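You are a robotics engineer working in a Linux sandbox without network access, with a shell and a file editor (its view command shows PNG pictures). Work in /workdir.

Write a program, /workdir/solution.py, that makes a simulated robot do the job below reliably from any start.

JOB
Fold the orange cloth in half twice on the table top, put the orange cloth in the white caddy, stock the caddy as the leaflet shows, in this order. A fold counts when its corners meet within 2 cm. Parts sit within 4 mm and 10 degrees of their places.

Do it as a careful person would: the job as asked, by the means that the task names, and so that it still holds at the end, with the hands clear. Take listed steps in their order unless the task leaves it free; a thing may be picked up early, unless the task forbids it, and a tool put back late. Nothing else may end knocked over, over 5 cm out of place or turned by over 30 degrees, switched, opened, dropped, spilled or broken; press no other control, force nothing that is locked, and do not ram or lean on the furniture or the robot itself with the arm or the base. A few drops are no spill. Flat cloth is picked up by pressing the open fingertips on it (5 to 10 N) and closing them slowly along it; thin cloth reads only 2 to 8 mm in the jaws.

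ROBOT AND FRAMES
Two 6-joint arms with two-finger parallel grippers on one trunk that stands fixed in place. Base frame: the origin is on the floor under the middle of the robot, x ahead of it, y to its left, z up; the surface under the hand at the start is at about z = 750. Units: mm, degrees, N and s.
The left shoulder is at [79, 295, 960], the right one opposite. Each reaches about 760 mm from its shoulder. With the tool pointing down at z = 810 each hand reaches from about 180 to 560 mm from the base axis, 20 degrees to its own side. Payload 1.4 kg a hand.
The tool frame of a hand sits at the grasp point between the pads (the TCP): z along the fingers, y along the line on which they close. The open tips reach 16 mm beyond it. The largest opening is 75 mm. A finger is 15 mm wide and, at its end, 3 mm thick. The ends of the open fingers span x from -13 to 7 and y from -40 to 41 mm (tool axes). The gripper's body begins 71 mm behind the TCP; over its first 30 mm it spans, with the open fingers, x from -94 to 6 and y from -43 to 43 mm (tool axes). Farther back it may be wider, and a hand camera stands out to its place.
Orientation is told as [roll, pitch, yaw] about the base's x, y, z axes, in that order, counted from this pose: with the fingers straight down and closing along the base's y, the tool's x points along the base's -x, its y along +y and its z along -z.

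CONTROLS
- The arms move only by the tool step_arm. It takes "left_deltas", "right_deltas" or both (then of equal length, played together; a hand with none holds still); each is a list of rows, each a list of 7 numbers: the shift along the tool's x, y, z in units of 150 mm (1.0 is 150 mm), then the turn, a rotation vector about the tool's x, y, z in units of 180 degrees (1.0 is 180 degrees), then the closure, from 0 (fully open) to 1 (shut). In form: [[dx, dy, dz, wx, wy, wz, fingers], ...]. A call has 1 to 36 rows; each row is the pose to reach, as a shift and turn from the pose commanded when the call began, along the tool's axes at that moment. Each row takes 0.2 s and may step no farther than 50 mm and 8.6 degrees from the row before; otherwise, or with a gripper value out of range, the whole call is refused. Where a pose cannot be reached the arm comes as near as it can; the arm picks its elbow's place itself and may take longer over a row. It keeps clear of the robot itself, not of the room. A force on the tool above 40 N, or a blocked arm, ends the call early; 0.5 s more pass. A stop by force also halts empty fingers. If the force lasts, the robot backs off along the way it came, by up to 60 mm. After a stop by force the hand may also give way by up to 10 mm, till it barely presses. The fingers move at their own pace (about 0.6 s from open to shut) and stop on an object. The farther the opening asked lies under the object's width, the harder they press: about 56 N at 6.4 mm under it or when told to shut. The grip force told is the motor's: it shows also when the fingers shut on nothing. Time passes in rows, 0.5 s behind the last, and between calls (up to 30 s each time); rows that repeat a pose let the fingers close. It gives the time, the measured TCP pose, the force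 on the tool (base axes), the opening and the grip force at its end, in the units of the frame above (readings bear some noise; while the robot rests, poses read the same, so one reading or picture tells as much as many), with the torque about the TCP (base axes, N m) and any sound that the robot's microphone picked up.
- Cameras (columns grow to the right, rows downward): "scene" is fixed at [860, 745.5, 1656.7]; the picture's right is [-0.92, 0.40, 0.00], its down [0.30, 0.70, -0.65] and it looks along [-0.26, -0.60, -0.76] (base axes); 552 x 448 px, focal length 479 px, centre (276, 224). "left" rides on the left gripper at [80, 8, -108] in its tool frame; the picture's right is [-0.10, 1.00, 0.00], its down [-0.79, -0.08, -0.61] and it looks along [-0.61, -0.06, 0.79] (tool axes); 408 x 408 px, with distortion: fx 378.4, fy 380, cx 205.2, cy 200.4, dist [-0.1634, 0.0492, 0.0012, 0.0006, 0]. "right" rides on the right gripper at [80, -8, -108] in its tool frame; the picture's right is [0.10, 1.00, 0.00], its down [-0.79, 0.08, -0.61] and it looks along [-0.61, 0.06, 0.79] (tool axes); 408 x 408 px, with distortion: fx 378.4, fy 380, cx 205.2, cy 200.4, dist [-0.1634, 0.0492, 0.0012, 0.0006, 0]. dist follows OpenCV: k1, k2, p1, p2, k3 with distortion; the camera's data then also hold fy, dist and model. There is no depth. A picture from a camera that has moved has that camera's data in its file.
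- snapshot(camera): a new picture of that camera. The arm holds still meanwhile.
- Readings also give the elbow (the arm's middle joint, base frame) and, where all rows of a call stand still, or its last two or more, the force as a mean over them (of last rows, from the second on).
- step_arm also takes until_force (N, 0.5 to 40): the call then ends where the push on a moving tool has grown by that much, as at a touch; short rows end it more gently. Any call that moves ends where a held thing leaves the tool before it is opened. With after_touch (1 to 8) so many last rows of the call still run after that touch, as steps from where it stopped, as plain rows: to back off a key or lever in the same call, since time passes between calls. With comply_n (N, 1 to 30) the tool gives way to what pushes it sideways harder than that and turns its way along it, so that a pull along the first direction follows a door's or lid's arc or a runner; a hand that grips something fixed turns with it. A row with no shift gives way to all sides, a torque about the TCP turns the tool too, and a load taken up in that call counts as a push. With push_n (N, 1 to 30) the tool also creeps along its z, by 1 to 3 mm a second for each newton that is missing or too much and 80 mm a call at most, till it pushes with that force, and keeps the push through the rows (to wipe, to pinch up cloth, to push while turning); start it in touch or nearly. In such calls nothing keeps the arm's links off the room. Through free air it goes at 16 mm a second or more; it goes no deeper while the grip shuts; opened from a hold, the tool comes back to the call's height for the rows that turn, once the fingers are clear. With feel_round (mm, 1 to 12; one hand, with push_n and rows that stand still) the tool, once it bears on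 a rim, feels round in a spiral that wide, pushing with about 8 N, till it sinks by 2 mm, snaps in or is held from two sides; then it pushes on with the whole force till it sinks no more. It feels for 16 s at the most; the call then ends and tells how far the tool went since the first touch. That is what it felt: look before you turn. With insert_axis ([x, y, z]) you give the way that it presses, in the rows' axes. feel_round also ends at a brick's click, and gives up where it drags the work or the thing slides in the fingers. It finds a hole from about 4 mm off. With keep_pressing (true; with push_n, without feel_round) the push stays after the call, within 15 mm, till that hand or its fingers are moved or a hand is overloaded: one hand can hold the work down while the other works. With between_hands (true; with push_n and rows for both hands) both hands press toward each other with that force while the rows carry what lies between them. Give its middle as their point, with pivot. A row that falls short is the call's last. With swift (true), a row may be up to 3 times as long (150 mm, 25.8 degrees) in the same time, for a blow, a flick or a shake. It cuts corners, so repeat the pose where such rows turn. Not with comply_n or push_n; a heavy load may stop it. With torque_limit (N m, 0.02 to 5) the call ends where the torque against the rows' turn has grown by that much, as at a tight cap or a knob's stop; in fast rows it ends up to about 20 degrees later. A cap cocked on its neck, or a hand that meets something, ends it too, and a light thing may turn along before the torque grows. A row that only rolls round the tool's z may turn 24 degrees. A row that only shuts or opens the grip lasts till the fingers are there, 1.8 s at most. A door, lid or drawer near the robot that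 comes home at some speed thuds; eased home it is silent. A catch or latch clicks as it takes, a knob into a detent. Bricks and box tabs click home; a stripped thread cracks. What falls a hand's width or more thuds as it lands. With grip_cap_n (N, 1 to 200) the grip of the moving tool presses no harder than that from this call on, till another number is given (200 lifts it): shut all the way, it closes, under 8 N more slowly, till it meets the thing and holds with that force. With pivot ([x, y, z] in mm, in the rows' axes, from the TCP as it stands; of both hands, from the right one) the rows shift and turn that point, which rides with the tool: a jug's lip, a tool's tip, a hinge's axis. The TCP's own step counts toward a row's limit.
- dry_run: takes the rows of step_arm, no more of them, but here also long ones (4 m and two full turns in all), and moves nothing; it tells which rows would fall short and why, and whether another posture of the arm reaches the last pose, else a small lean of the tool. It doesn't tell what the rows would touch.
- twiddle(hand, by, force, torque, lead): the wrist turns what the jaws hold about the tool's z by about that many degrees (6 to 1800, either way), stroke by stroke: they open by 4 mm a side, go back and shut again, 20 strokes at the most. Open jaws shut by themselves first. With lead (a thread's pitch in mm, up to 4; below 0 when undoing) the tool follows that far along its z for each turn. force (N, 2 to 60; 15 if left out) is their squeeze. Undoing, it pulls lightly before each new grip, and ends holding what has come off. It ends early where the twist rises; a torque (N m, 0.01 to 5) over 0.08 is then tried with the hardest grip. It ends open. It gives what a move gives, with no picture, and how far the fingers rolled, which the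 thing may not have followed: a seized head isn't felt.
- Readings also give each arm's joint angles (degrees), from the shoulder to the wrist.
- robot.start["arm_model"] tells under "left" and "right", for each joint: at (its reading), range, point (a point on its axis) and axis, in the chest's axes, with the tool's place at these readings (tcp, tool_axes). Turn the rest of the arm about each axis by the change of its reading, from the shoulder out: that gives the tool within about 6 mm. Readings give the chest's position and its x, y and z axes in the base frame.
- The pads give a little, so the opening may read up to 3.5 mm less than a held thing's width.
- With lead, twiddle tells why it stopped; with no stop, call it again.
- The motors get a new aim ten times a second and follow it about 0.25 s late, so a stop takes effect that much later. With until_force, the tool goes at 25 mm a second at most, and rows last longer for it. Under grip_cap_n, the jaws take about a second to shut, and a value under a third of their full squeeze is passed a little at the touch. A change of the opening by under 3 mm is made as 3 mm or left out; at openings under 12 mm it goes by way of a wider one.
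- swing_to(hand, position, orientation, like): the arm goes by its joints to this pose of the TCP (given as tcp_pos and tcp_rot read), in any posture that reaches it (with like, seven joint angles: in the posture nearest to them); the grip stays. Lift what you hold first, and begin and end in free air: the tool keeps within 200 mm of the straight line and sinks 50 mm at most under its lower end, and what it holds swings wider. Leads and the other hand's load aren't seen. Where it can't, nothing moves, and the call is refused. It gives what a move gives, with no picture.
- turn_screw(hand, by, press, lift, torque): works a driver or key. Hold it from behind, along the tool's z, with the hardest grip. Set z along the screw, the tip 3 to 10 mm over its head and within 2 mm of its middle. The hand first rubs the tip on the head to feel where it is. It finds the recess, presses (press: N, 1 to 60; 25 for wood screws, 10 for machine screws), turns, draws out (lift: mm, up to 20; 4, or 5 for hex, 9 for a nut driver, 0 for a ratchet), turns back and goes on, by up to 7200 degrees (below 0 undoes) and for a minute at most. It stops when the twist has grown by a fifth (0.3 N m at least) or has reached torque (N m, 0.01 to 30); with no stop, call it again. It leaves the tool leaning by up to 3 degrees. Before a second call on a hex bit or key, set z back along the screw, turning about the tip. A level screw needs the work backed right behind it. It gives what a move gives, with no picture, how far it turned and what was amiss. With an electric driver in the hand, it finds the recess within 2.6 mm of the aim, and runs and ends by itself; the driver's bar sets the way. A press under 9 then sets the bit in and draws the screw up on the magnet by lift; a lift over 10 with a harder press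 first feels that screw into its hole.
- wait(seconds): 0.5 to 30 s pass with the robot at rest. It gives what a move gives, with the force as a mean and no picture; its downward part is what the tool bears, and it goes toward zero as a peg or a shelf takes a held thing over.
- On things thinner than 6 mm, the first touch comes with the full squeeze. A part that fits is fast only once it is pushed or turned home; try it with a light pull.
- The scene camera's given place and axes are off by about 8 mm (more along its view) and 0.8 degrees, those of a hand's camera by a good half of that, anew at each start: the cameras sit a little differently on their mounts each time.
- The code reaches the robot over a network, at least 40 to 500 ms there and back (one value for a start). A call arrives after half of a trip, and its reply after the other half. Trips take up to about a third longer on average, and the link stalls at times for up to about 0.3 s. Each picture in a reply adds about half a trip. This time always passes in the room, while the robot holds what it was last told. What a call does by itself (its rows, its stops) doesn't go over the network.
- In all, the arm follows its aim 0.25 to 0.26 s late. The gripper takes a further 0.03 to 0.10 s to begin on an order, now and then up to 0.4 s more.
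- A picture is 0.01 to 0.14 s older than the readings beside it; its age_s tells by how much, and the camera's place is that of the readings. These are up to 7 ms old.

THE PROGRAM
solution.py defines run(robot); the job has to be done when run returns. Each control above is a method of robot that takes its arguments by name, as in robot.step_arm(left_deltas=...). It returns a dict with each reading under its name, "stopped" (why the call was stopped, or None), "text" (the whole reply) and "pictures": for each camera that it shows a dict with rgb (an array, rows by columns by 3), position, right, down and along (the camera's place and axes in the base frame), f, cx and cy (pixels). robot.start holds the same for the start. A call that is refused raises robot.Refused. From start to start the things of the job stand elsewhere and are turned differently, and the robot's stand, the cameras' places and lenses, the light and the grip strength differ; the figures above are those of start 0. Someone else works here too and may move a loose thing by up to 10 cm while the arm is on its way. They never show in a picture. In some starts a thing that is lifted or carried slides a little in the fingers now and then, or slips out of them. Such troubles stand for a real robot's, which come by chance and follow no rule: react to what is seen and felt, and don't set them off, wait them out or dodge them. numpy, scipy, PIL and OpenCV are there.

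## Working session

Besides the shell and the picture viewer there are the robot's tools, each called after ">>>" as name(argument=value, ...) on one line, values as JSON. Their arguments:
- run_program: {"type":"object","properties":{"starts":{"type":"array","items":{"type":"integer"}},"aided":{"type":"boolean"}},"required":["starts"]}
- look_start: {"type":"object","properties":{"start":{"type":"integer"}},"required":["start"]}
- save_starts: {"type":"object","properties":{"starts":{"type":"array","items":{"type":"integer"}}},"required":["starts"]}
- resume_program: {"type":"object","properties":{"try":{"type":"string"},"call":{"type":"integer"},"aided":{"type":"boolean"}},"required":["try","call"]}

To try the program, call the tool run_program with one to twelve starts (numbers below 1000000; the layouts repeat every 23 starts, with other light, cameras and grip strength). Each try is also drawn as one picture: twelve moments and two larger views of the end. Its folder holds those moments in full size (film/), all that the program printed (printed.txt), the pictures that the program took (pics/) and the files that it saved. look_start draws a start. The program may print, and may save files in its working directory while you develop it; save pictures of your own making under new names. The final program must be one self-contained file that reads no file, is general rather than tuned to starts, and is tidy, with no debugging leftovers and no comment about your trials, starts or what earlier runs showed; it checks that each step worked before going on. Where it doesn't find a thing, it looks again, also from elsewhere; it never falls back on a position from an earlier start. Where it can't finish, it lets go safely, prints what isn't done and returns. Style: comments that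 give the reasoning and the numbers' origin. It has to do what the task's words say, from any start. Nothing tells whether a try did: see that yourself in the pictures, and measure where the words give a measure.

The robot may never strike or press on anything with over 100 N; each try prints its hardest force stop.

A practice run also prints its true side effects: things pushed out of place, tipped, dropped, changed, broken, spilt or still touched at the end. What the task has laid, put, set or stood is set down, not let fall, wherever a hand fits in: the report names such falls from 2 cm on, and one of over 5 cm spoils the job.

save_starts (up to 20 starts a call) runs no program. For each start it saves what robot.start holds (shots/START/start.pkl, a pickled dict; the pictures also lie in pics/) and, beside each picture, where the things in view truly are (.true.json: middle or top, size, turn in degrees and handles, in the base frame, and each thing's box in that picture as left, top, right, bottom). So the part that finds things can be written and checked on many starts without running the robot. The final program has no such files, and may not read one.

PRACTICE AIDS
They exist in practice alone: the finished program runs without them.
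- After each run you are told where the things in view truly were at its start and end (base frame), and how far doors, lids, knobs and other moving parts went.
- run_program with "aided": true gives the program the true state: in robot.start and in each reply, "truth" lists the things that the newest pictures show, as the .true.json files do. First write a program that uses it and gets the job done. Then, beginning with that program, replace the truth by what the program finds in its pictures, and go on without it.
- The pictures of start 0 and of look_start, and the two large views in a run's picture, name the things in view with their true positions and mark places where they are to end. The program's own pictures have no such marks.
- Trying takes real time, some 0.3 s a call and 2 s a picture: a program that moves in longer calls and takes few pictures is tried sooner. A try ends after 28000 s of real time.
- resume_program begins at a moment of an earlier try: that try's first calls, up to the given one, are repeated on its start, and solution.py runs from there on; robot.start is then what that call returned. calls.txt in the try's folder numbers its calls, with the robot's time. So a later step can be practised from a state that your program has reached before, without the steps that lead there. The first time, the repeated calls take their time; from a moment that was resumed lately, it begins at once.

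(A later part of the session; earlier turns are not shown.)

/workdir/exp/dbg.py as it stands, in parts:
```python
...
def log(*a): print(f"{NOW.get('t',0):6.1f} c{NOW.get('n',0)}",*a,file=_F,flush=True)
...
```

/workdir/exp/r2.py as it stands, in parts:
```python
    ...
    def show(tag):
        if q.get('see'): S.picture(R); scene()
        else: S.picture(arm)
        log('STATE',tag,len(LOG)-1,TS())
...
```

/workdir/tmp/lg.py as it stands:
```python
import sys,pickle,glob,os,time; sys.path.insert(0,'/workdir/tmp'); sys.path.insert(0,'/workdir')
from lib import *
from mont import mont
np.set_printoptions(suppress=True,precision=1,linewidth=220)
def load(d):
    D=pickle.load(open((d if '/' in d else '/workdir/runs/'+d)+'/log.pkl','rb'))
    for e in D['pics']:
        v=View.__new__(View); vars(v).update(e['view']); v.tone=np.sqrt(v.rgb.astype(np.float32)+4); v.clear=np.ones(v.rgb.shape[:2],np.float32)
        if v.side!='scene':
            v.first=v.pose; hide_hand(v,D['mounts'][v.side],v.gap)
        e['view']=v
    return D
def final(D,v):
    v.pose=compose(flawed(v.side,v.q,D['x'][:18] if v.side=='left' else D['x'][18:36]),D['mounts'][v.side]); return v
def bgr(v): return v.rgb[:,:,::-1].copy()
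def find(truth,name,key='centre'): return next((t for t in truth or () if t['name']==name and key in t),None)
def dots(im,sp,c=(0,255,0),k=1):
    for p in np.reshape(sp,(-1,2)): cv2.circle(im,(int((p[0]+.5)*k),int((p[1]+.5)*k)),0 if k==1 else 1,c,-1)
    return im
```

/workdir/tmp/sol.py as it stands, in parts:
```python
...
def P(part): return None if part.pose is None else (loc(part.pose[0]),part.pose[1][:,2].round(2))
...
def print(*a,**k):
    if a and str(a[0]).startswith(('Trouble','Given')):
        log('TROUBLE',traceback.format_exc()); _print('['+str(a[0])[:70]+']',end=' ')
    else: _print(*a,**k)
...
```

```bash
cd /workdir; cat exp/hooks.py | cut -c1-260; cat src/80_stock.py
```

```text
TN=dict(zip(OUTLINES,('sealed blue spray','small refill bottle','small water bottle','orange funnel','neck brush')))
def P(part): return None if part.pose is None else (loc(part.pose[0]),part.pose[1][:,2].round(2))
def hook(cls,name,show):
    f=getattr(cls,name)
    def g(s,*a,**k):
        t=time.process_time(); r=f(s,*a,**k); log('##',name,*show(s,r,*a),f'{time.process_time()-t:.1f}s'); return r
    setattr(cls,name,g)
def tl(l): return round(np.degrees(np.arctan2(-l[1][2,0],-l[1][2,2])))
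hook(Kit,'check',lambda s,r,p,v,pose,*a:(p.name,round(r[1],2),loc(r[0][0]),r[0][0]-pose[0],p.level))
hook(Kit,'plan',lambda s,r,p,*a:(p.name,r and (r[0].side,tl(r[1]),r[1][0].round(),loc(r[2][0]))))
hook(Kit,'in_hand',lambda s,r,v,*a:(r,s.hold[0],round(heading(s.hold[1][::-2,2]),1),loc(s.held[0])))
hook(Stocking,'sight_seat',lambda s,r,p,*a:(None if r is None else (r-s.seat(p),loc(r)),))
hook(Stocking,'sits',lambda s,r,p,v,*a:(p.name,r))
hook(Stocking,'wall_grip',lambda s,r,*a:(r[0].side,r[1][0],tl(r[1])))
hook(Stocking,'locate',lambda s,r,*a:(s.spot(),))
def true_frame():
    if 'F' not in NOW:
        c=next((c for c in (find(t,'white caddy','top') for t in [NOW['robot'].start.get('truth')]+[e['truth'] for e in LOG]) if c),None)
        if c is None: return NOW['S'].room.frame
        f=flat_pose(vec(*c['top'][:2],c['yaw'])); NOW['F']=carried(f,-170*Y),f[1]
    return NOW['F']
def TC(truth=None):
    c=find(truth or NOW['truth'],'orange cloth')
    if c is None: return None
    F=true_frame(); C=(vec(*c['own_corners'])-F[0])@F[1]
    if 'idx' not in NOW: NOW['idx']=[int((C[:,:2]@d).argmax()) for d in((-1,-1),(1,-1),(1,1),(-1,1))]
    return C[NOW['idx']]
def TS():
    if not NOW['robot'].start.get('truth'): return ''
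    C=TC(); return '' if C is None else 'T '+' '.join(','.join(str(round(x)) for x in c) for c in C)
def state(tag,arm=None):
    if not NOW['robot'].start.get('truth'): return
    if arm: NOW['S'].picture(arm)
    else: scene()
    log('STATE',tag,len(LOG)-1,TS())
def gaps(n):
    C=TC(); return None if C is None else [round(norm((C[i]-C[j])[:2])) for i,j in((0,3),(1,2),(0,1),(2,3),(0,2),(1,3))[:n]]
hook(Cloth,'measure',lambda s,r,*a:(s.corners.ravel(),TS()))
hook(Cloth,'rim_below',lambda s,r,*a:(len(r[0]),TS()))
hook(Cloth,'has_moved',lambda s,r,*a:(r,))
hook(Cloth,'plan_turn',lambda s,r,*a:(s.inset,round(r[0],1),a[0],r[1].side,r[2],r[3]))
hook(Cloth,'seek',lambda s,r,*a:(r,))
hook(Cloth,'lay',lambda s,r,*a:(a[1],))
hook(Cloth,'choose',lambda s,r,*a:(round(r[0],1),))
hook(Cloth,'drag',lambda s,r,*a:(a[0].ravel(),a[1].ravel()))
_cc=cloth_corner
def cloth_corner(*a):
    r=_cc(*a); log('corner',a[1:],r); return r
_scoop=Cloth.scoop
def scoop(s,takes,wary):
    r=_scoop(s,takes,wary); log('## scoop',r,[(a.side[0],t[0],t[1],a.gap,s.tip(a),s.hooks.get(a)) for a,t in takes.items()]); print('s',*[a.gap for a in takes],end=' ')
    state('scooped',next(iter(takes)))
    return r
Cloth.scoop=scoop
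_lg=Cloth.let_go
def let_go(s,jaws,*r):
    state('laid '+str([(s.tip(a),s.hooks[a],s.jaws(a.pose[1],jaws[a])) for a in jaws]).replace('array',''),next(iter(jaws)))
    _lg(s,jaws,*r); state('free',next(iter(jaws)))
Cloth.let_go=let_go
_con=Room.contrive
def contrive(s,w,*a):
    r=_con(s,w,*a); d={a.side[0]:(loc(w[a][0]).round(),turn_of(w[a][1].T@r[a][1]).round(),round(float(s.strain(a,r[a],4,('left','right'))),1)) for a in w}
    d={k:v for k,v in d.items() if abs(v[1]).max()>4 or v[2]>1}
    if d: log('  contrive',str(d).replace('array',''))
    return r
Room.contrive=contrive
def attempt(K,part,f):
    for k in range(4):
        try: return f(part)
        except Cramped as e: log('CRAMPED',e); print('[cramped]',end=' '); K.make_room(part)
        except Trouble as e: log('TROUBLE',traceback.format_exc()); print(f'[{e}]',end=' '); K.after_trouble()
    raise Trouble('gave up')


# ------------------------------------------------------------------ stocking the caddy

CADDY_MIDDLE = vec(0, (TRAY_BACK + BLOCK_BACK) / 2, 0)
CADDY_WEIGHT = vec(0, 70, 0)    # about where it bears: the block and the bottles are the heavy end
# The caddy's way (x, y, turn) in the room's frame. It is turned near the edge, where its corners,
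# 177 from its middle, clear the things behind the strip.
TURNING = vec((90, 140, 0), (150, 108, -35), (190, 108, -60))


def at_height_of(pose, other, above):
    """A pose moved straight up or down to `above` mm over another."""
    return at_height(pose[0], other[0][2] + above), pose[1]


class Stocking:
    """The holes are beyond the reach of an upright hand. So the caddy is drawn to the place where the
    cloth lay, with its holes toward the parts, and is put back afterwards."""

    def __init__(self, kit):
        self.kit, self.survey, self.room = kit, kit.survey, kit.room
        self.home = None    # where the caddy was taken from

    def spot(self):
        """The caddy's middle and turn in the room's frame."""
        place, axes = relative(self.room.frame, self.survey.caddy)
        return np.r_[(place + axes @ CADDY_MIDDLE)[:2], heading(axes[:, 0])]

    def pose(self, spots):
        axes = self.room.frame[1] @ about(Z, spots[..., 2])
        return self.room.at(spots[..., 0], spots[..., 1]) - axes @ CADDY_MIDDLE, axes

    def seat(self, part, caddy=None):
        """Where a part's foot belongs."""
        return carried(caddy or self.survey.caddy, vec(HOLE_X[self.kit.parts.index(part)], HOLE_Y, BLOCK_TOP - HOLE_DEPTH))

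    def follow(self):
        for part in self.kit.seated:
            self.kit.note(part, (self.seat(part), np.eye(3)))

    def locate(self, arm):
        """Looks for the caddy around where it is thought to be."""
        views = []
        for attempt in range(4):
            views.append(self.survey.look(arm, self.survey.caddy_corners(), 320 + 50 * attempt, earlier=views))
            view = views[-1].without(self.kit.balls())
            if self.survey.see_caddy(view, 30):
                return self.follow()
            score, spot = spot_caddy(view)    # someone may have moved it
            if score > 0.58 or attempt == 1:
                self.survey.guess(self.survey.CADDY, spot if score > 0.58 else self.survey.x[self.survey.CADDY],
                                  np.diag(vec(20, 20, 6) ** 2))
                self.follow()
                if self.survey.see_caddy(views[-1].without(self.kit.balls()), 48):
                    return self.follow()
        raise Trouble("the caddy was lost from sight")

    def wall_grip(self, spots):
        """The arm and the grip on one of the tray's walls, in the caddy's frame, that suit the whole way."""
        side = CADDY_HALF - WALL / 2
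        walls = np.array([*[(s * side, y, 90) for s in (-1, 1) for y in range(-75, 60, 20)],
                          *[(x, TRAY_BACK + WALL / 2, 0) for x in range(-100, 101, 25)]])
        grips = grid(range(len(walls)), (0, 180), range(-35, 46, 5))
        walls = walls[grips[:, 0].astype(int)]
        # The fingertips end 4 mm above the tray's floor.
        local = placed(np.c_[walls[:, :2], np.full(len(walls), TRAY_FLOOR + 7)], tool(walls[:, 2] + grips[:, 1], grips[:, 2]))
        riders = [part.name for part in self.kit.seated]
        # Drawn along a line that passes far from its weight, the caddy twists the soft wrist and stays behind.
        poses = self.pose(spots)
        steps = np.einsum("ni,nij->nj", np.diff(poses[0] + poses[1] @ CADDY_WEIGHT, axis=0), poses[1][1:])
        levers = np.cross(local[0][:, None] - CADDY_WEIGHT, unit(steps))[..., 2]
        best = (np.inf, None, None)
        for arm in self.kit.arms:
            rooms = np.min([joint_room(arm.joints(compose(self.pose(spot), local))) for spot in spots], 0)
            tried = np.argsort(-rooms.min(1))[:150]
            costs = (np.maximum(20 - rooms[tried], 0) ** 2).sum(1) / 100 + 1000 * (rooms[tried].min(1) < 2)
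            costs += ((levers[tried] / 60) ** 2).mean(1)
            but = ("caddy", self.room.other(arm).side)
            for i, spot in enumerate(spots):
                poses = compose(self.pose(spot), chosen(local, tried))
                costs += self.room.strain(arm, poses, 26, (*but, *riders, "cloth") if i else but) / (len(spots) if i else 1)
            if costs.min() < best[0]:
                best = costs.min(), arm, chosen(local, tried[costs.argmin()])
        if best[0] > 500:
            raise Trouble("no hand can draw the caddy")
        return best[1:]

    def draw(self, marks):
        """Slides the caddy through these spots by a wall of its tray."""
        for attempt in range(3):
            way = np.vstack([self.spot(), marks])
            way[0, 2] = way[1, 2] + wrap(way[0, 2] - way[1, 2])
            spots = np.vstack([np.linspace(a, b, int(max(norm(b - a) / 25, 2)), endpoint=False)
                               for a, b in zip(way[:-1], way[1:])] + [way[-1]])
            arm, local = self.wall_grip(spots)
            self.room.park(self.room.other(arm))
            self.room.travel(arm, shifted(compose(self.survey.caddy, local), 55 * Z), opening=FULL_GAP)
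            if not self.survey.see_caddy(self.survey.picture(arm).without(self.kit.balls()), 18):
                self.locate(arm)
                self.room.travel(arm, shifted(compose(self.survey.caddy, local), 55 * Z))
            self.home = self.spot() if self.home is None else self.home
            grasp = compose(self.survey.caddy, local)
            arm.move(shifted(grasp, 22 * Z), speed=100, opening=26)
            arm.move(grasp, speed=50)
            grip({arm: [0] * 2}, grip_cap_n=200)
            if 0.8 < arm.gap < 9 and apart(arm.pose, grasp)[0] < 7:
                path = [compose(self.pose(spot), local) for spot in spots[1:]]
                if not arm.move(*path, speed=70, free=False):
                    for _ in range(2):    # the soft arm lags behind: pull on by as much
                        arm.move(path[-1], speed=40, free=False, onward=True)
                arm.relax()
            place, axes = compose(arm.pose, inverted(local))
            moved = compose((place, axes), inverted(self.survey.caddy))
            self.survey.guess(self.survey.CADDY, np.r_[place[:2], heading(axes[:, 0])], np.diag(vec(12, 12, 5) ** 2))
            self.follow()
            if "cloth" in self.room.things:
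                self.room.things["cloth"][:, :2] = carried(moved, self.room.things["cloth"][:, :3])[:, :2]
            grip({arm: [24] * 2})
            arm.move(shifted(arm.pose, 20 * Z), shifted(arm.pose, 60 * Z), speed=100)
            self.locate(arm)
            off = self.spot() - marks[-1]
            if norm(off[:2]) < 24 + 8 * attempt and abs(wrap(off[2])) < 12:
                return
            # Go on with the mark after the one that it has got to.
            marks = marks[min(norm(way - self.spot()).argmin(), len(marks) - 1):]
        raise Trouble("the caddy could not be drawn to its place")

    def bring(self):
        # The parts' board reaches up to 140 mm to the left of the brush.
        lefts = self.room.local(self.kit.balls()[:, :3])[:, 0] - self.kit.balls()[:, 3]
        limit = min(lefts.min() - 18, self.room.local(self.kit.parts[-1].pose[0])[0] - 140)
        self.draw(np.vstack([TURNING, (np.clip(limit - CADDY_HALF, 200, 300), 140, -90)]))

    def put_back(self):
        self.draw(np.vstack([TURNING[::-1], self.home]))

    def sight_seat(self, part, view, pose, guess, search):
        """A part's seat as this very picture shows it, which is free of the arm's errors; or None. It is
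        within `search` mm of `guess`, and the part is at `pose`."""
        caddy, eye, seat = self.survey.caddy, view.pose[0], self.seat(part)
        points, tangents = caddy_edges((eye - caddy[0]) @ caddy[1], 3)
        points, tangents = carried(caddy, points), tangents @ caddy[1].T
        useful = (norm(points - seat - HOLE_DEPTH * Z) < 60) & ~part.covers(points, eye, pose)
        for other in self.kit.others(part):
            useful &= ~other.covers(points, eye)
        spots, steps = view.across(points, tangents)
        useful &= view.shows(spots)
        points, steps = points[useful], steps[useful]
        if len(points) < 15:
            return None
        white, shifts = view.tone.min(2), guess - seat + grid(*[range(-search, search + 1)] * 2, [0])
        (du, dv), tried = slopes(white, 2.0), view.project(points + shifts[:, None])
        score = np.clip(pick(du, tried) * steps[:, 0] + pick(dv, tried) * steps[:, 1], -0.1, 0.4).sum(1)
        shift, image = shifts[score.argmax()], cv2.GaussianBlur(white, (0, 0), 0.9)
        for reach in (4, 2.5):
            found, weight = view.edges(image, view.project(points + shift), steps, reach, lambda d: d / 0.5)
            shift, miss, _ = robust_fit(lambda x: ((view.project(points + x) - found) * steps).sum(1) * weight,
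                                        shift, reach / 3, (guess - seat, vec(search, search, 0.1) / 2))
        good = (weight > 0.4) & (abs(miss) < 1.2)
        return seat + shift if good.sum() > max(12, 0.35 * len(points)) else None

    def insert(self):
        """Sets the held part into its hole. Returns where the hole was seen."""
        kit, arm, part = self.kit, self.kit.arm, self.kit.part
        for back in (0, 65, 0):    # a hand that leans far sees the hole only from farther back
            pose = kit.setting(self.seat(part))
            aside = back * unit(at_height(compose(pose, self.survey.mounts[arm.side])[0] - self.seat(part), 0))
            self.room.travel(arm, shifted(pose, (HOLE_DEPTH + 40) * Z + aside), speed=170)
            view = self.survey.picture(arm)
            kit.in_hand(view)
            foot = self.sight_seat(part, view, kit.held, self.seat(part), 12)
            if foot is not None:
                break
            if back:
                self.locate(arm)
        else:
            foot = self.seat(part)    # as the caddy was just seen from above
        if back:
            self.room.travel(arm, shifted(kit.setting(foot, pose), (HOLE_DEPTH + 40) * Z), speed=170)
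        arm.move(shifted(kit.setting(foot, pose), (HOLE_DEPTH + 20) * Z), speed=50)
        felt = False
        for attempt in range(6):
            view = self.survey.picture(arm)
            kit.in_hand(view, felt)
            seen = self.sight_seat(part, view, kit.held, foot, 4)
            foot = foot if seen is None else seen
            pose = kit.setting(foot, pose)
            # After two misses the fault is not chance, and the places around are tried.
            self.hover(foot + (HOLE_DEPTH + 7) * Z + 2.5 * toward(90 * attempt) * (attempt > 1), pose)
            arm.move(at_height_of(arm.pose, pose, HOLE_DEPTH - 11), speed=25, free=False, onward=True)
            if (arm.pose[0] - pose[0])[2] < HOLE_DEPTH - 6:
                # The hole leads now: go straight down from where it has put the hand, rocking if it jams.
                down = at_height_of(arm.pose, pose, -6)
                arm.move(down, speed=35, free=False, onward=True)
                for depth in (2, 8):
                    if (arm.pose[0] - pose[0])[2] > 4:
                        arm.move(*[shifted(down, 3 * toward(a) - depth * Z) for a in range(0, 400, 60)],
                                 shifted(down, -depth * Z), speed=30, free=False)
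                if (arm.pose[0] - pose[0])[2] < 14:
                    return foot
            if (arm.pose[0] - pose[0])[2] > HOLE_DEPTH - 12:
                # It stands on the rim, which tells how deep it is in the grip.
                kit.holding(relative(arm.pose, (at_height(kit.held[0], foot[2] + HOLE_DEPTH - 1), kit.held[1])))
                felt = True
            arm.move(at_height_of(arm.pose, kit.setting(foot, pose), HOLE_DEPTH + 14), speed=40, free=False)
        raise Trouble(f"the {part.name} does not enter its hole")

    def hover(self, point, pose):
        """Brings the held part's foot from above to a point. The rim's chamfer catches it from 3 mm off,
        and the sticking joints scatter as much, so the hand comes down anew until it is well within."""
        arm, drift = self.kit.arm, np.zeros(3)
        for attempt in range(12):
            aim = self.kit.setting(point - drift, pose)
            arm.move(shifted(aim, 13 * Z), aim, speed=45, free=False)
            miss = self.kit.held[0] - point
            if norm(miss[:2]) < 1.2 + 0.12 * attempt and miss[2] > -5:
                break
            drift += 0.6 * miss

    def sits(self, part, view, guess):
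        """Whether a picture shows a part down in its hole; None if it cannot tell."""
        foot = self.sight_seat(part, view, (guess, np.eye(3)), guess, 3)
        foot = guess if foot is None else foot
        pose, share = part.fit(view, (foot, np.eye(3)), (1.5, 1.5, 12, 2, 2), self.kit.others(part), HOLE_DEPTH + 1)
        return None if share < 0 else share > SEEN and norm(pose[0] - foot) < 9

    def stock(self, part):
        kit = self.kit
        if kit.part is None:
            if part.pose is None:
                kit.find([part], 420)
            if norm((part.pose[0] - self.seat(part))[:2]) < 15 and part.upright:    # it has got there after all
                kit.seated.append(part)
                return self.follow()
            if not part.upright and not part.slim:
                kit.clear(part)
            goals, heights = [(self.seat(part), np.eye(3))], (GRIP_HEIGHTS[part.name],)
            if not part.upright and kit.plan(part, goals, heights) is None:
                kit.lay_out(part, lambda: kit.plan(part, goals, heights))
            kit.take(part, goals, heights)
        foot = self.insert()
        if not self.sits(part, kit.release(), foot):
            kit.note(part, None)
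            raise Trouble(f"the {part.name} does not sit in its hole")
        kit.seated.append(part)
        self.follow()
```

```bash
cd /workdir; cat > tmp/f9.py <<'EOF'
import sys,re,glob,numpy as np
np.set_printoptions(suppress=True,linewidth=220,precision=0)
def T(l): return np.array([[float(x) for x in c.split(',')] for c in l.split(' T ')[-1].split()[:4]])
def V(l): return [np.array(x.replace(',',' ').split(),float) for x in re.findall(r'\[([^\[\]()]*)\]',l)]
R=[]
for d in sorted(sum([glob.glob(f'/workdir/runs/{r}_start*') for r in sys.argv[1:]],[])):
    L=[l.replace('array','') for l in open(d+'/log.txt')]
    fr=[i for i,l in enumerate(L) if 'STATE free' in l and ' T ' in l]; la=[i for i,l in enumerate(L) if 'STATE laid' in l and ' T ' in l]
    if len(fr)<2 or len(V(L[la[1]]))!=3: continue
    a,f=la[1],fr[1]; sk=max(i for i in range(a) if '## seek' in L[i]); rb=max(i for i in range(sk) if '## rim_below' in L[i])
    sc=max(i for i in range(a) if 'STATE scooped' in L[i]); me=max(i for i in range(sc) if '## measure' in L[i])
    side=int([l for l in L[:a] if '## plan_turn' in l][-1].split()[6])
    o=[3,0,1,2] if side==1 else [2,1,0,3]; m=np.array((side,1))
    tip,hook,j=V(L[a]); K,P,Q,M,S=[T(L[i])[o,:2]*m for i in (rb,a,f,me,sc)]
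    seen=V(L[sk]); seen=seen[0]*m if seen else np.full(2,np.nan)
    z=tip[2]; tip=tip[:2]*m; hook=hook*m
    st=V([l for l in L[:a] if '## scoop' in l][-1]); stip=st[1][:2]*m
    res=Q[2:].mean(0)-Q[:2].mean(0)
    row=dict(n=d[-13:-10]+' '+d[-4:],L=int(d[-4:])%23,side=side,sl=j[0],lean=j[1]*side,z=z,hook=hook,true_hook=S[2:].mean(0)-stip,tip=tip-K[:2].mean(0),held=P[2:].mean(0)-tip,moved=P[:2].mean(0)-K[:2].mean(0),fell=(Q-P)[2:].mean(0)-(Q-P)[:2].mean(0),res=res,seen=seen-K[:2].mean(0),sj=st[0])
    R.append(row)
R.sort(key=lambda r:(round(r['sl']/5),r['lean']))
f=lambda v:'%4.0f,%4.0f'%tuple(v[:2])
for r in R: print(r['n'],'L%-2d %2d'%(r['L'],r['side']),'sl %2.0f ln %3.0f z %2.0f'%(r['sl'],r['lean'],r['z']),'sj',f(r['sj']),*[k+f(r[k]) for k in ('hook','true_hook','seen','tip','held','moved','fell','res')])
import pickle; pickle.dump(R,open('/workdir/tmp/f9.pkl','wb'))
EOF
python tmp/f9.py 061 062 063 064 065 066 067
```

```text
061 2543 L13 -1 sl 30 ln  42 z 28 sj   40,  40 hook  24, -19 true_hook  27, -13 seen  -6,   1 tip  17,  -7 held -19, -13 moved   2, -20 fell   1, -20 res  -2, -21
061 2551 L21 -1 sl 30 ln  42 z 28 sj   40,  40 hook  23, -13 true_hook  28,  -8 seen  -6,   6 tip  18,  -9 held -17, -13 moved   0, -22 fell   5, -13 res   5, -12
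067 2658 L13 -1 sl 31 ln  42 z 30 sj   45,  40 hook  26, -14 true_hook  20, -13 seen nan, nan tip  16,   0 held -12, -16 moved  -4,  -9 fell   8, -18 res  14, -26
064 2565 L12 -1 sl 41 ln  16 z 21 sj   45,  10 hook  24, -17 true_hook  17, -10 seen   1,   1 tip  26,  -0 held -26,  -9 moved  -1, -20 fell   2, -12 res   2,  -2
061 2536 L6   1 sl 40 ln  18 z 19 sj   35, -10 hook  21, -18 true_hook  19, -14 seen   1,  -2 tip  26,  -4 held -24, -13 moved   2, -22 fell  -2, -10 res  -0,  -5
061 2550 L20  1 sl 40 ln  42 z 29 sj   30, -40 hook  32, -16 true_hook  22, -16 seen  -1,  -1 tip  33,  -7 held -23, -14 moved  -2, -10 fell   5, -16 res  17, -27
067 2662 L17  1 sl 47 ln  18 z 19 sj   35, -10 hook  21, -18 true_hook  14, -11 seen   2,  -2 tip  27,  -6 held -19,  -8 moved   3, -26 fell  -1,  -6 res   4,   6
064 2559 L6   1 sl 49 ln  15 z 16 sj   35, -10 hook  23, -19 true_hook  24, -11 seen   1,   0 tip  26,  -0 held -25, -12 moved   4,  -8 fell  -2,  -2 res  -5,  -5
061 2546 L16  1 sl 50 ln  17 z 20 sj   30, -10 hook  29, -20 true_hook  24,  -8 seen   1,  -6 tip  31,  -4 held -32,  -6 moved  -5,  -9 fell  -1,  -4 res   2,  -4
065 2597 L21  1 sl 56 ln  43 z 39 sj   30, -40 hook  26, -18 true_hook  18, -15 seen  -1,  -2 tip  16,  31 held -20, -17 moved  -0,   0 fell -10,  -6 res -12,   8
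064 2569 L16  1 sl 60 ln  15 z 18 sj   30, -10 hook  39, -22 true_hook  34, -11 seen   2,  -0 tip  41,   9 held -42, -11 moved  -1,  -8 fell  -2,  -4 res  -2,   2
065 2596 L20  1 sl 61 ln  42 z 32 sj   30, -40 hook  24,  -9 true_hook  11, -14 seen  -3,  -5 tip  12,  12 held -12, -22 moved  -0,   0 fell   1, -18 res   0, -28
066 2643 L21  1 sl 61 ln  42 z 33 sj   30, -40 hook  27, -14 true_hook  18,  -6 seen  -1,  -0 tip  16,  24 held -24,  -1 moved  -0,   0 fell   2, -20 res  -4,   4
066 2620 L21  1 sl 60 ln  42 z 32 sj   30, -40 hook  24, -17 true_hook  16, -11 seen   3,  -0 tip  16,  24 held -18, -11 moved  -0,   0 fell  -7, -10 res  -8,   2
067 2666 L21  1 sl 61 ln  42 z 31 sj   30, -40 hook  25, -16 true_hook  18,  -8 seen  -3,  -1 tip  12,  25 held -20,  -5 moved  -0,   0 fell  -2,  -4 res  -9,  16
066 2635 L13  1 sl 62 ln  42 z 32 sj   40, -40 hook  25,  -4 true_hook  14, -17 seen   1,   2 tip  17,  14 held -17, -19 moved  -0,   0 fell  -2,  -6 res  -2, -11
066 2619 L20  1 sl 60 ln  42 z 33 sj   30, -40 hook  24, -15 true_hook  16, -12 seen   1,  -2 tip  15,  21 held -18, -16 moved  -0,   0 fell  -8,  -7 res -12,  -2
064 2560 L7   1 sl 69 ln  14 z 18 sj   40, -10 hook  21, -11 true_hook  17, -10 seen   6,   2 tip  28,   7 held -28, -10 moved  -2,  -2 fell   2,  -3 res   4,  -4
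065 2586 L10  1 sl 69 ln  14 z 17 sj   35, -10 hook  22, -15 true_hook  13,  -6 seen   1,   2 tip  22,  14 held -16,  -7 moved  -2,  -3 fell  -2,  -1 res   6,   9
067 2646 L1   1 sl 70 ln  15 z 17 sj   40, -10 hook  23, -18 true_hook  11, -15 seen   4,   1 tip  24,  17 held -23, -17 moved   0,  -2 fell  -4,   0 res  -2,   3
065 2590 L14  1 sl 70 ln  16 z 18 sj   35, -10 hook  22, -18 true_hook  25, -16 seen -10,  -1 tip  15,  13 held -11, -21 moved   0,  -4 fell  -4,  -0 res   0,  -4
067 2660 L15  1 sl 70 ln  16 z 18 sj   40, -10 hook  22, -17 true_hook  23, -13 seen  -7,  -1 tip  15,  13 held -12, -16 moved  -0,  -4 fell  -4,   2 res   0,   3
067 2664 L19  1 sl 70 ln  16 z 18 sj   40, -10 hook  22, -21 true_hook  14, -14 seen  -0,  -3 tip  19,  14 held -21, -16 moved  -2,  -2 fell  -2,   2 res  -2,   2
064 2555 L2   1 sl 70 ln  17 z 18 sj   40, -10 hook  20, -14 true_hook  19, -10 seen  -0,  -1 tip  21,   6 held -19, -10 moved  -1,  -1 fell   2,  -2 res   4,  -4
067 2653 L8   1 sl 70 ln  17 z 20 sj   35, -10 hook  21, -17 true_hook  27, -10 seen  -1,  -3 tip  21,  12 held -28, -10 moved  -0,  -4 fell  -6,   4 res -13,  10
061 2531 L1   1 sl 70 ln  17 z 19 sj   40, -10 hook  22, -20 true_hook  10, -15 seen   4,  -2 tip  23,  14 held -25, -16 moved  -0,  -1 fell  -0,  -2 res  -2,  -4
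067 2667 L22  1 sl 70 ln  17 z 19 sj   35, -10 hook  24, -22 true_hook  24, -12 seen  -3,  -2 tip  19,  18 held -18, -17 moved  -4,  -2 fell  -2,  -0 res   3,   2
061 2530 L0   1 sl 69 ln  18 z 18 sj   35, -10 hook  21, -16 true_hook  19,  -9 seen  -3,   0 tip  20,  11 held -20,  -6 moved  -2,  -3 fell  -0,   0 res   1,   8
067 2645 L0   1 sl 69 ln  18 z 17 sj   35, -10 hook  22, -17 true_hook  20, -11 seen  -3,  -4 tip  19,   9 held -20, -10 moved  -1,  -2 fell  -0,   1 res   0,   2
065 2583 L7   1 sl 68 ln  18 z 21 sj   40, -10 hook  41, -18 true_hook  34, -12 seen   5,  -3 tip  44,  14 held -44,  -4 moved  -0,  -0 fell   2,  -2 res   2,   8
065 2585 L9   1 sl 70 ln  18 z 19 sj   40, -10 hook  22, -20 true_hook  19, -14 seen   1,   1 tip  24,  17 held -27, -18 moved  -2,  -4 fell  -2,   2 res  -3,   4
065 2591 L15  1 sl 70 ln  19 z 20 sj   40, -10 hook  22, -16 true_hook  25, -12 seen  -6,  -1 tip  17,  13 held -14, -14 moved  -2,  -4 fell   0,  -4 res   5,  -0
067 2650 L5   1 sl 69 ln  19 z 14 sj   50, -10 hook  39, -13 true_hook  36, -14 seen   6,  -6 tip  47,   2 held -49,  -8 moved   0,  -5 fell   2,  -2 res  -1,  -3
061 2534 L4   1 sl 69 ln  27 z 19 sj   30, -20 hook  40, -20 true_hook  51,  -6 seen  -9,  -1 tip  32,  12 held -45,  -2 moved  -0,   0 fell  -2,   0 res -15,  11
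064 2557 L4   1 sl 70 ln  28 z 20 sj   30, -20 hook  38, -18 true_hook  38,  -8 seen  -4,  -0 tip  33,  14 held -30,  -6 moved  -2,  -2 fell   0,  -8 res   4,   2
067 2663 L18  1 sl 70 ln  28 z 22 sj   30, -20 hook  39, -23 true_hook  44,  -8 seen  -6,  -3 tip  30,  20 held -37,  -6 moved   0,   0 fell  -2,   6 res  -8,  20
064 2574 L21  1 sl 68 ln  42 z 31 sj   30, -40 hook  24, -15 true_hook   8, -14 seen   3,  -2 tip  28,   4 held -20, -15 moved  -1,   0 fell   2,  -8 res  12, -19
064 2566 L13  1 sl 68 ln  43 z 32 sj   30, -40 hook  25, -14 true_hook  13, -12 seen   1,  -3 tip  27,   4 held -18, -15 moved  -1,   0 fell   4,  -8 res  14, -20
```

```bash
cd /workdir; for s in 2645 2650 2658 2663; do echo == $s; t=$(grep -a "@@ F2" runs/067_start$s/log.txt | awk '{print $1}'); u=$(grep -a "@@ in" runs/067_start$s/log.txt | awk '{print $1}'); awk -v t=$t -v u=$u '$1>t && $1<=u' runs/067_start$s/log.txt | grep -av "^ *File\|^    \| route \|vantage\|see_edge\|corner\|see_caddy" | cut -c1-190 | sed -n '/## scoop True/,$p'; done
```

```text
== 2645
 287.0 c143 ## scoop True [('l', -1, array([ 50., -20.,   1.]), 7.7, array([185.1,   2. ,  21.2]), array([-45.8, -18.3]))]
 287.0 c144 PIC 44 left scoop
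 287.0 c144 STATE scooped 44 T 134,-3,23 136,-3,34 129,-2,40 132,-12,16
 289.7 c145   go l 10 [185.6   7.6 131.4] e [-2.1  1.2 -3.4] [0.3 0.6 0.3] F [ 1.  -0.3 -1.5] gap 7.7  
 293.3 c146   go l 15 [-22.  212.5 141.9] e [1.9 0.5 3.8] [ 0.5 -1.   0.4] F [-5.4 -0.1 -0.5] gap 7.7  
 297.3 c147   go l 17 [-20.1 123.   26.7] e [-0.3  0.3 -2.1] [0.3 0.8 0.4] F [ 0.5 -0.1  1.3] gap 7.7  
 297.3 c148 PIC 45 left let_go
 297.3 c148 STATE laid [(([-20.1, 123. ,  26.7]), ([-45.8, -18.3]), ([ 61. , -20.2,   1. ]))] 45 T -70,123,25 -68,118,34 -74,114,41 -51,115,7
 301.0 c149   go l 15 [-21.2  92.2  91. ] e [-0.2  1.2 -2.1] [-0.   0.1  0.3] F [ 0.3 -0.4 -1.3] gap 56.0  
 301.0 c150 PIC 46 left let_go
 301.0 c150 STATE free 46 T -75,135,12 -75,129,18 -78,123,23 -54,117,7
 304.9 c151   go l 16 [149.  49. 275.] e [ 0.6 -2.7 -1.4] [-0.9  0.   0.3] F [ 0.7 -0.1 -0.8] gap 75.0  
 304.9 c152 PIC 47 left is_in
 304.9 c152 STATE in T -75,135,12 -75,129,18 -78,123,23 -54,117,7
 304.9 c152 @@ in 1 [27, 7, 6, 25, 13, 24]
 304.9 c152 ## wall_grip left [ 33.8 -94.8  24.5] 40 0.3s
== 2650
 317.1 c137 ## scoop True [('l', -1, array([ 50., -30.,   1.]), 7.7, array([179.8,   2.1,  25. ]), array([-47.2, -14.9]))]
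 317.1 c138 PIC 43 left scoop
 317.1 c138 STATE scooped 43 T 136,0,22 137,-5,34 130,-7,42 134,-12,22
 320.2 c139   go l 10 [180.3   8.1 131.6] e [-1.7  0.8 -3.3] [0.2 0.6 0.4] F [-0.8  0.  -2. ] gap 7.7  
 320.2 c139   contrive {'l': (([  6., 209., 138.]), ([ 6., -1., -1.]), 0.0)}
 323.9 c140   go l 14 [  4.7 208.5 141.2] e [0.5 1.9 3.2] [ 0.3 -0.   0.3] F [-3.9 -0.6  0.4] gap 7.3  
 327.9 c141   go l 16 [  5.9 121.   30.8] e [0.1 0.8 1.9] [ 0.   0.2 -0.3] F [-0.1 -1.   0.8] gap 7.3  
 327.9 c142 PIC 44 left let_go
 327.9 c142 STATE laid [(([  5.9, 121. ,  30.8]), ([-47.2, -14.9]), ([ 61.9, -29.7,   1. ]))] 44 T -37,122,28 -37,113,38 -43,110,45 -39,110,24
 332.3 c143   go l 15 [ 9.2 91.9 90.2] e [-2.6 -1.8 -6.9] [-0.7  0.8 -0. ] F [ 1.7  0.3 -0.6] gap 55.6  
 332.3 c144 PIC 45 left let_go
 332.3 c144 STATE free 45 T -46,123,12 -42,113,16 -45,108,21 -37,94,7
 335.1 c145   go l 8 [173.1  44.8 275.7] e [ 2.5 -2.1  1.6] [-0.4 -0.5  0. ] F [3.8 1.4 1.1] gap 74.5  
 335.1 c146 PIC 46 left is_in
 335.1 c146 STATE in T -46,123,12 -42,113,16 -45,108,21 -37,94,7
 335.1 c146 @@ in 1 [30, 6, 11, 16, 15, 19]
 335.1 c146 ## wall_grip left [ 82.5 -94.8  25.3] 35 0.3s
== 2658
 290.4 c139 ## scoop True [('l', 1, array([40., 20.,  1.]), 7.6, array([324.6,   0.3,  23.2]), array([ 42.7, -19.1]))]
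 290.4 c140 PIC 46 left scoop
 290.4 c140 STATE scooped 46 T 365,-32,35 378,-7,19 377,-7,13 356,-20,55
 293.4 c141   go l 10 [325.2   6.6 130.7] e [-3.2 -0.9 -4.2] [-0.   0.9  0.1] F [-0.7  0.9 -2.6] gap 7.6  
 297.9 c142   go l 19 [ 13.4 204.8 136.1] e [-2.3  0.4 -1.6] [0.6 1.1 0.5] F [-1.6 -3.6 -1. ] gap 7.5  
 297.9 c142   contrive {'l': (([ 14., 119.,  29.]), ([-6., -1.,  1.]), 0.0)}
 301.7 c143   go l 16 [ 12.6 120.8  34.7] e [1.5 1.3 5.5] [-0.2 -0.5  0.1] F [ 0.1 -1.9  1.6] gap 7.3  
 301.7 c144 PIC 47 left let_go
 301.7 c144 STATE laid [(([ 12.6, 120.8,  34.7]), ([ 42.7, -19.1]), ([56. , 19.2,  1. ]))] 47 T 49,90,26 64,123,12 -12,116,13 47,97,58
 305.8 c145   go l 14 [15.7 89.2 93.6] e [-1.4 -2.  -7. ] [-1.2  0.5 -0.2] F [ 0.8 -0.2 -0.4] gap 55.3  
 305.8 c146 PIC 48 left let_go
 305.8 c146 STATE free 48 T 46,93,7 60,124,7 -19,118,11 35,92,17
 307.9 c147   go l 6 [ 51.7 149.  179.6] e [ 3.3 -2.7 -8.1] [-0.8  0.2 -0.3] F [ 0.2  0.2 -0.4] gap 75.0  
 307.9 c148 PIC 49 left is_in
 307.9 c148 STATE in T 46,93,7 60,124,7 -19,118,11 35,92,17
 307.9 c148 @@ in 1 [11, 79, 34, 60, 70, 41]
 307.9 c148 ## wall_grip left [122.8  45.6  27.1] 5 0.3s
== 2663
 265.5 c130 ## scoop True [('l', -1, array([ 50., -10.,   1.]), 7.8, array([184. ,   2.1,  24.8]), array([-45.6, -15.2]))]
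 265.5 c131 PIC 40 left scoop
 265.5 c131 STATE scooped 40 T 142,-3,27 135,8,22 132,8,28 141,-12,20
 268.2 c132   go l 10 [184.5   8.1 132.5] e [-1.8  0.8 -2.4] [ 0.6  0.1 -0. ] F [ 1.   0.1 -1.5] gap 7.8  
 271.9 c133   go l 15 [-22.7 211.9 134.9] e [-0.9  0.6 -3.1] [ 0.7 -0.2 -0.2] F [-4.6 -0.6 -0.8] gap 7.8  
 275.7 c134   go l 16 [-22.4 125.6  31. ] e [ 0.2 -0.7  2.1] [-0.3  0.4  0.1] F [ 0.7 -0.3  2. ] gap 7.8  
 275.7 c135 PIC 41 left let_go
 275.7 c135 STATE laid [(([-22.4, 125.6,  31. ]), ([-45.6, -15.2]), ([61.8, -9.9,  1. ]))] 41 T -64,121,34 -72,133,31 -71,128,39 -62,107,20
 279.6 c136   go l 15 [-21.8  95.6  93. ] e [-1.1 -0.1 -4.3] [-0.4  0.6  0. ] F [ 1.5  0.7 -0.4] gap 56.2  
 279.6 c137 PIC 42 left let_go
 279.6 c137 STATE free 42 T -67,117,13 -75,135,17 -74,125,20 -64,104,7
 282.8 c138   go l 11 [223.4  53.2 405.3] e [ 0.1 -2.2  3.6] [-0.3 -0.9 -0.6] F [-0.3 -1.  -0.8] gap 74.9  
 282.8 c139 PIC 43 left is_in
 282.8 c139 STATE in T -67,117,13 -75,135,17 -74,125,20 -64,104,7
 282.8 c139 @@ in 1 [14, 10, 19, 23, 10, 33]
 282.8 c139 ## wall_grip left [122.8  37.5  25.3] 35 0.2s
```

```bash
cd /workdir; cat show.py; sed -n 1,40p src/40_caddy.py; ls runs/067_start2645/pics | tail -5
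```

```text
import sys; sys.path.insert(0,'/workdir/tmp')
from lg import *
# show.py cols scale run i,j,k [run i,j,k ...]
cols,scale=int(sys.argv[1]),float(sys.argv[2]); ims=[];lb=[]
for run,idx in zip(sys.argv[3::2],sys.argv[4::2]):
    L=pickle.load(open(f'runs/{run}/log.pkl','rb'))['pics']
    for i in map(int,idx.split(',')):
        im=L[i]['view']['rgb'][:,:,::-1]; s=L[i]['view']['side']
        ims.append(im[:340] if s!='scene' else im[60:400,100:508]); lb.append(f'{run[9:]}:{i}{s[0]}')
mont(ims,'tmp/a.png',cols,scale,lb)

# ------------------------------------------------------------------ the caddy

# Measured in its pictures. Origin: on the table under the tray's middle; y points to the holes.
CADDY_HALF, TRAY_BACK, BLOCK_FRONT, BLOCK_BACK = 125.0, -97.0, 98.0, 154.0
TRAY_FLOOR, TRAY_RIM, BLOCK_TOP, WALL = 4.0, 22.0, 36.0, 4.5
HOLE_X, HOLE_Y, CHAMFER = (-95.7, -46.7, 4.2, 60.1, 104.0), 126.2, 2.6
HOLE_RADII, HOLE_DEPTH = (15.8, 18.4, 18.4, 6.2, 6.7), 32.0


def flat_pose(spot):
    """The pose of something that stands on the table at spot = (x, y, yaw)."""
    return at_height(spot, TABLE_Z), turn(spot[2] * Z)


def caddy_boxes(pose):
    """The block with the holes and the tray's three other walls."""
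    across, along = (-CADDY_HALF, CADDY_HALF), (TRAY_BACK, BLOCK_FRONT)
    return [box(pose, across, (BLOCK_FRONT - WALL, BLOCK_BACK), (0, BLOCK_TOP)),
            box(pose, across, (TRAY_BACK, TRAY_BACK + WALL), (0, TRAY_RIM)),
            *[box(pose, (x, x + WALL), along, (0, TRAY_RIM)) for x in (-CADDY_HALF, CADDY_HALF - WALL)]]


def caddy_edges(eye, density=1):
    """Points on the caddy's outline and in its holes as seen from `eye`, with their tangents. The
    white side is always on the same hand of the tangent."""
    points, outward = [], []

    def ridge(a, b, face1, face2, rounding, n):
        p = np.linspace(a, b, n * density) - rounding * (face1 + face2)
        d1, d2 = (eye - p) @ face1, (eye - p) @ face2
        normal = unit(abs(d2)[:, None] * face1 + abs(d1)[:, None] * face2)
        outline = (d1 * d2 < 0) & (np.minimum(abs(d1), abs(d2)) > 6)    # just one face is seen
        points.append((p + rounding * normal)[outline])
        outward.append(normal[outline])

    for z_tray, z_block, face, rounding in ((0, 0, -Z, 3.5), (TRAY_RIM, BLOCK_TOP, Z, 1.8)):
        for s in (-1, 1):
            x = s * CADDY_HALF
            ridge((x, TRAY_BACK + 14, z_tray), (x, BLOCK_FRONT - 30, z_tray), s * X, face, rounding, 14)
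237_right.png
246_right.json
246_right.png
249_right.json
249_right.png
```

```bash
cd /workdir; python show.py 4 1.0 067_start2650 43,44,45,46 067_start2663 40,41,42,43 067_start2667 44,45,46,47; grep -a "STATE" runs/067_start2667/log.txt | cut -c1-60
```

```text
 125.3 c63 STATE scooped 19 T 147,-10,15 395,-8,19 389,228,3
 142.6 c72 STATE laid [(([171.9,  36.7,  11.7]), ([-22.5, -1
 146.1 c74 STATE free 23 T 156,22,9 398,24,11 392,6,9 153,19
 206.0 c99 STATE scooped 30 T 145,0,9 392,-5,11 385,-21,6 14
 258.8 c123 STATE scooped 36 T 146,-4,9 390,-5,29 383,-13,36
 277.2 c129 STATE laid [(([161. ,  14.3,  18.9]), ([ 23.7, -
 281.7 c131 STATE free 39 T 140,-5,9 141,-3,14 141,-5,20 136
 306.7 c145 STATE scooped 45 T 142,-6,29 143,-3,34 142,-5,40
 317.1 c149 STATE laid [(([-20.8, 122. ,  28.3]), ([-46. , -
 321.2 c151 STATE free 47 T -63,113,13 -61,113,18 -56,106,20
 323.5 c153 STATE in T -63,113,13 -61,113,18 -56,106,20 -67,
```

View /workdir/tmp/a.png

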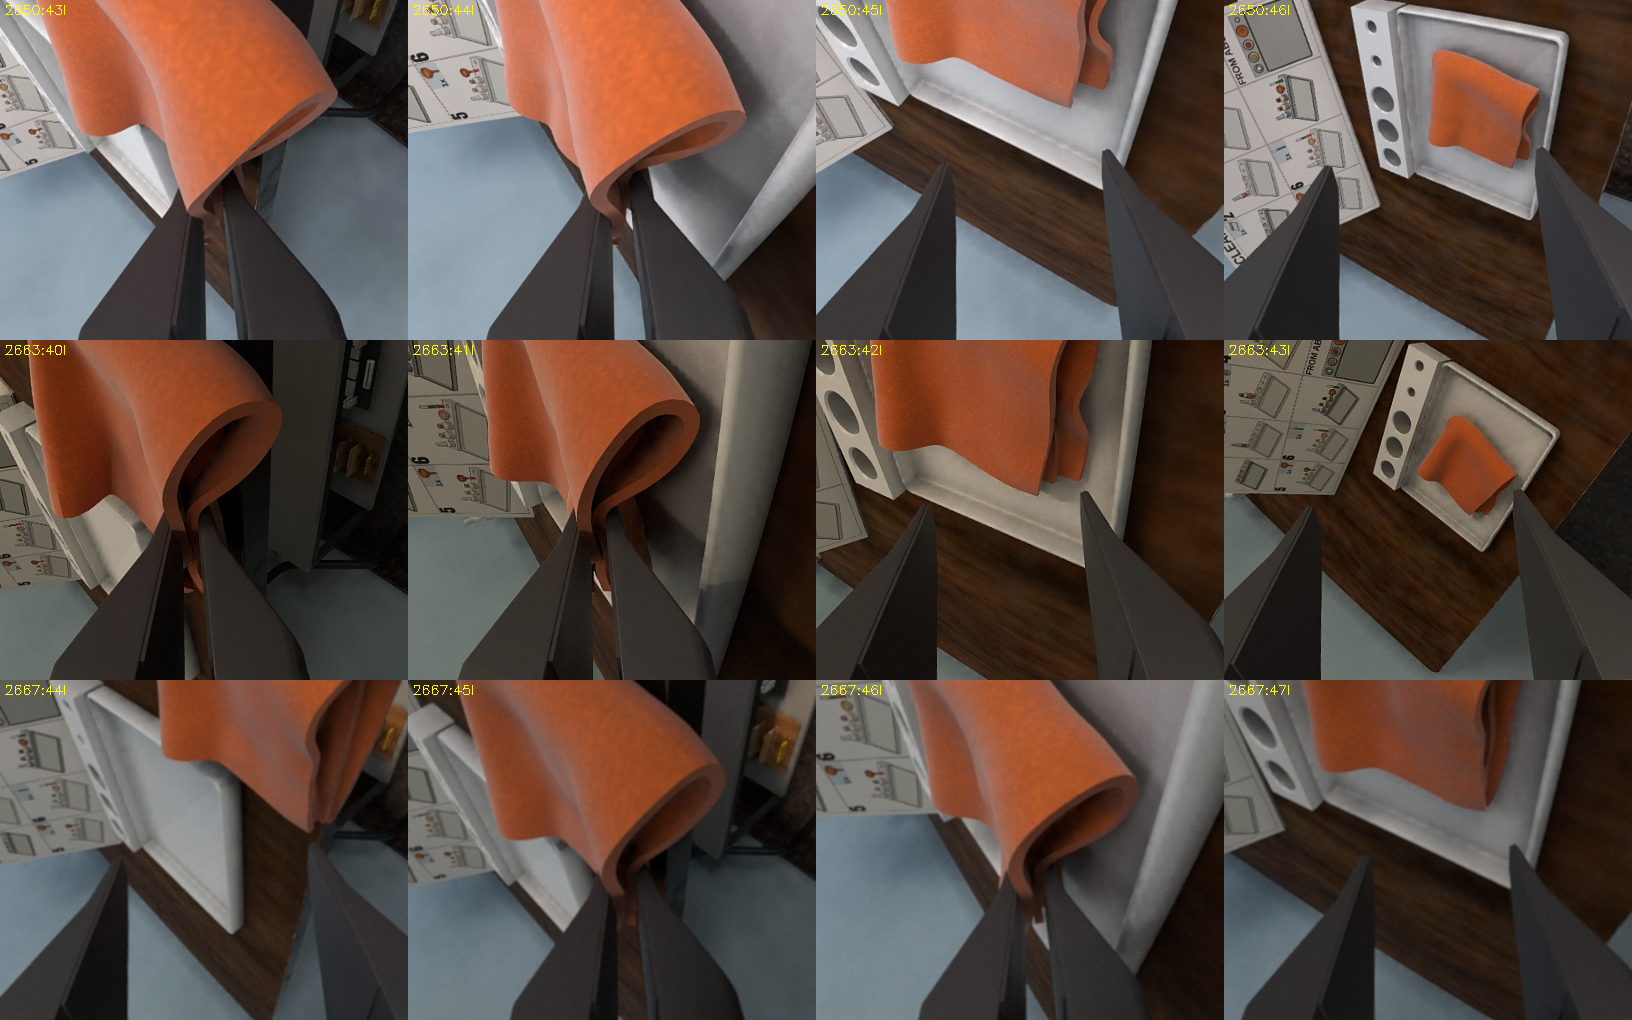

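```bash
cd /workdir; for s in 2663 2653 2667 2666; do grep -a "STATE" runs/067_start$s/log.txt | sed 's/\[.*\]//' | cut -c1-120 | tail -7 | head -3;  done; cat > tmp/p1.py <<'EOF'
import re,sys,os
out=[]
for s in sys.argv[1:]:
    L=open(f'runs/067_start{s}/log.txt').readlines()
    la=[i for i,l in enumerate(L) if 'STATE laid' in l][1]
    sc=max(i for i in range(la) if 'STATE scooped' in L[i])
    n=[int(l.split()[3]) for l in L[sc-1:la+12] if ' PIC ' in l]
    out+= [f'067_start{s}',','.join(map(str,[n[0],n[1],n[-2],n[-1]]))]
os.system('python show.py 4 1.0 '+' '.join(out))
EOF
python tmp/p1.py 2663 2653 2667 2666
```

```text
 205.7 c99 STATE scooped 29 T 147,0,9 388,-2,26 386,-8,31 143,-4,3
 223.7 c105 STATE laid  31 T 146,0,9 141,16,23 134,10,28 142,-3,3
 228.1 c107 STATE free 32 T 146,-1,9 138,15,14 134,18,18 142,-6,3
 201.7 c96 STATE scooped 30 T 143,2,9 387,-5,22 381,-15,31 139,-4,3
 219.9 c102 STATE laid  32 T 141,-1,9 134,5,22 132,-3,27 139,-7,3
 224.4 c104 STATE free 33 T 144,-4,9 130,3,12 129,2,18 141,-10,2
 258.8 c123 STATE scooped 36 T 146,-4,9 390,-5,29 383,-13,36 142,-6,3
 277.2 c129 STATE laid  38 T 139,-5,10 144,0,24 142,-5,28 136,-5,3
 281.7 c131 STATE free 39 T 140,-5,9 141,-3,14 141,-5,20 136,-7,3
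 320.2 c125 STATE laid  40 T 137,-7,9 127,15,35 128,14,38 133,-4,3
 325.4 c127 STATE free 41 T 137,-7,9 121,15,13 131,7,19 133,-4,3
 364.0 c144 STATE scooped 48 T 129,-9,8 115,14,13 125,4,19 125,-6,3
```

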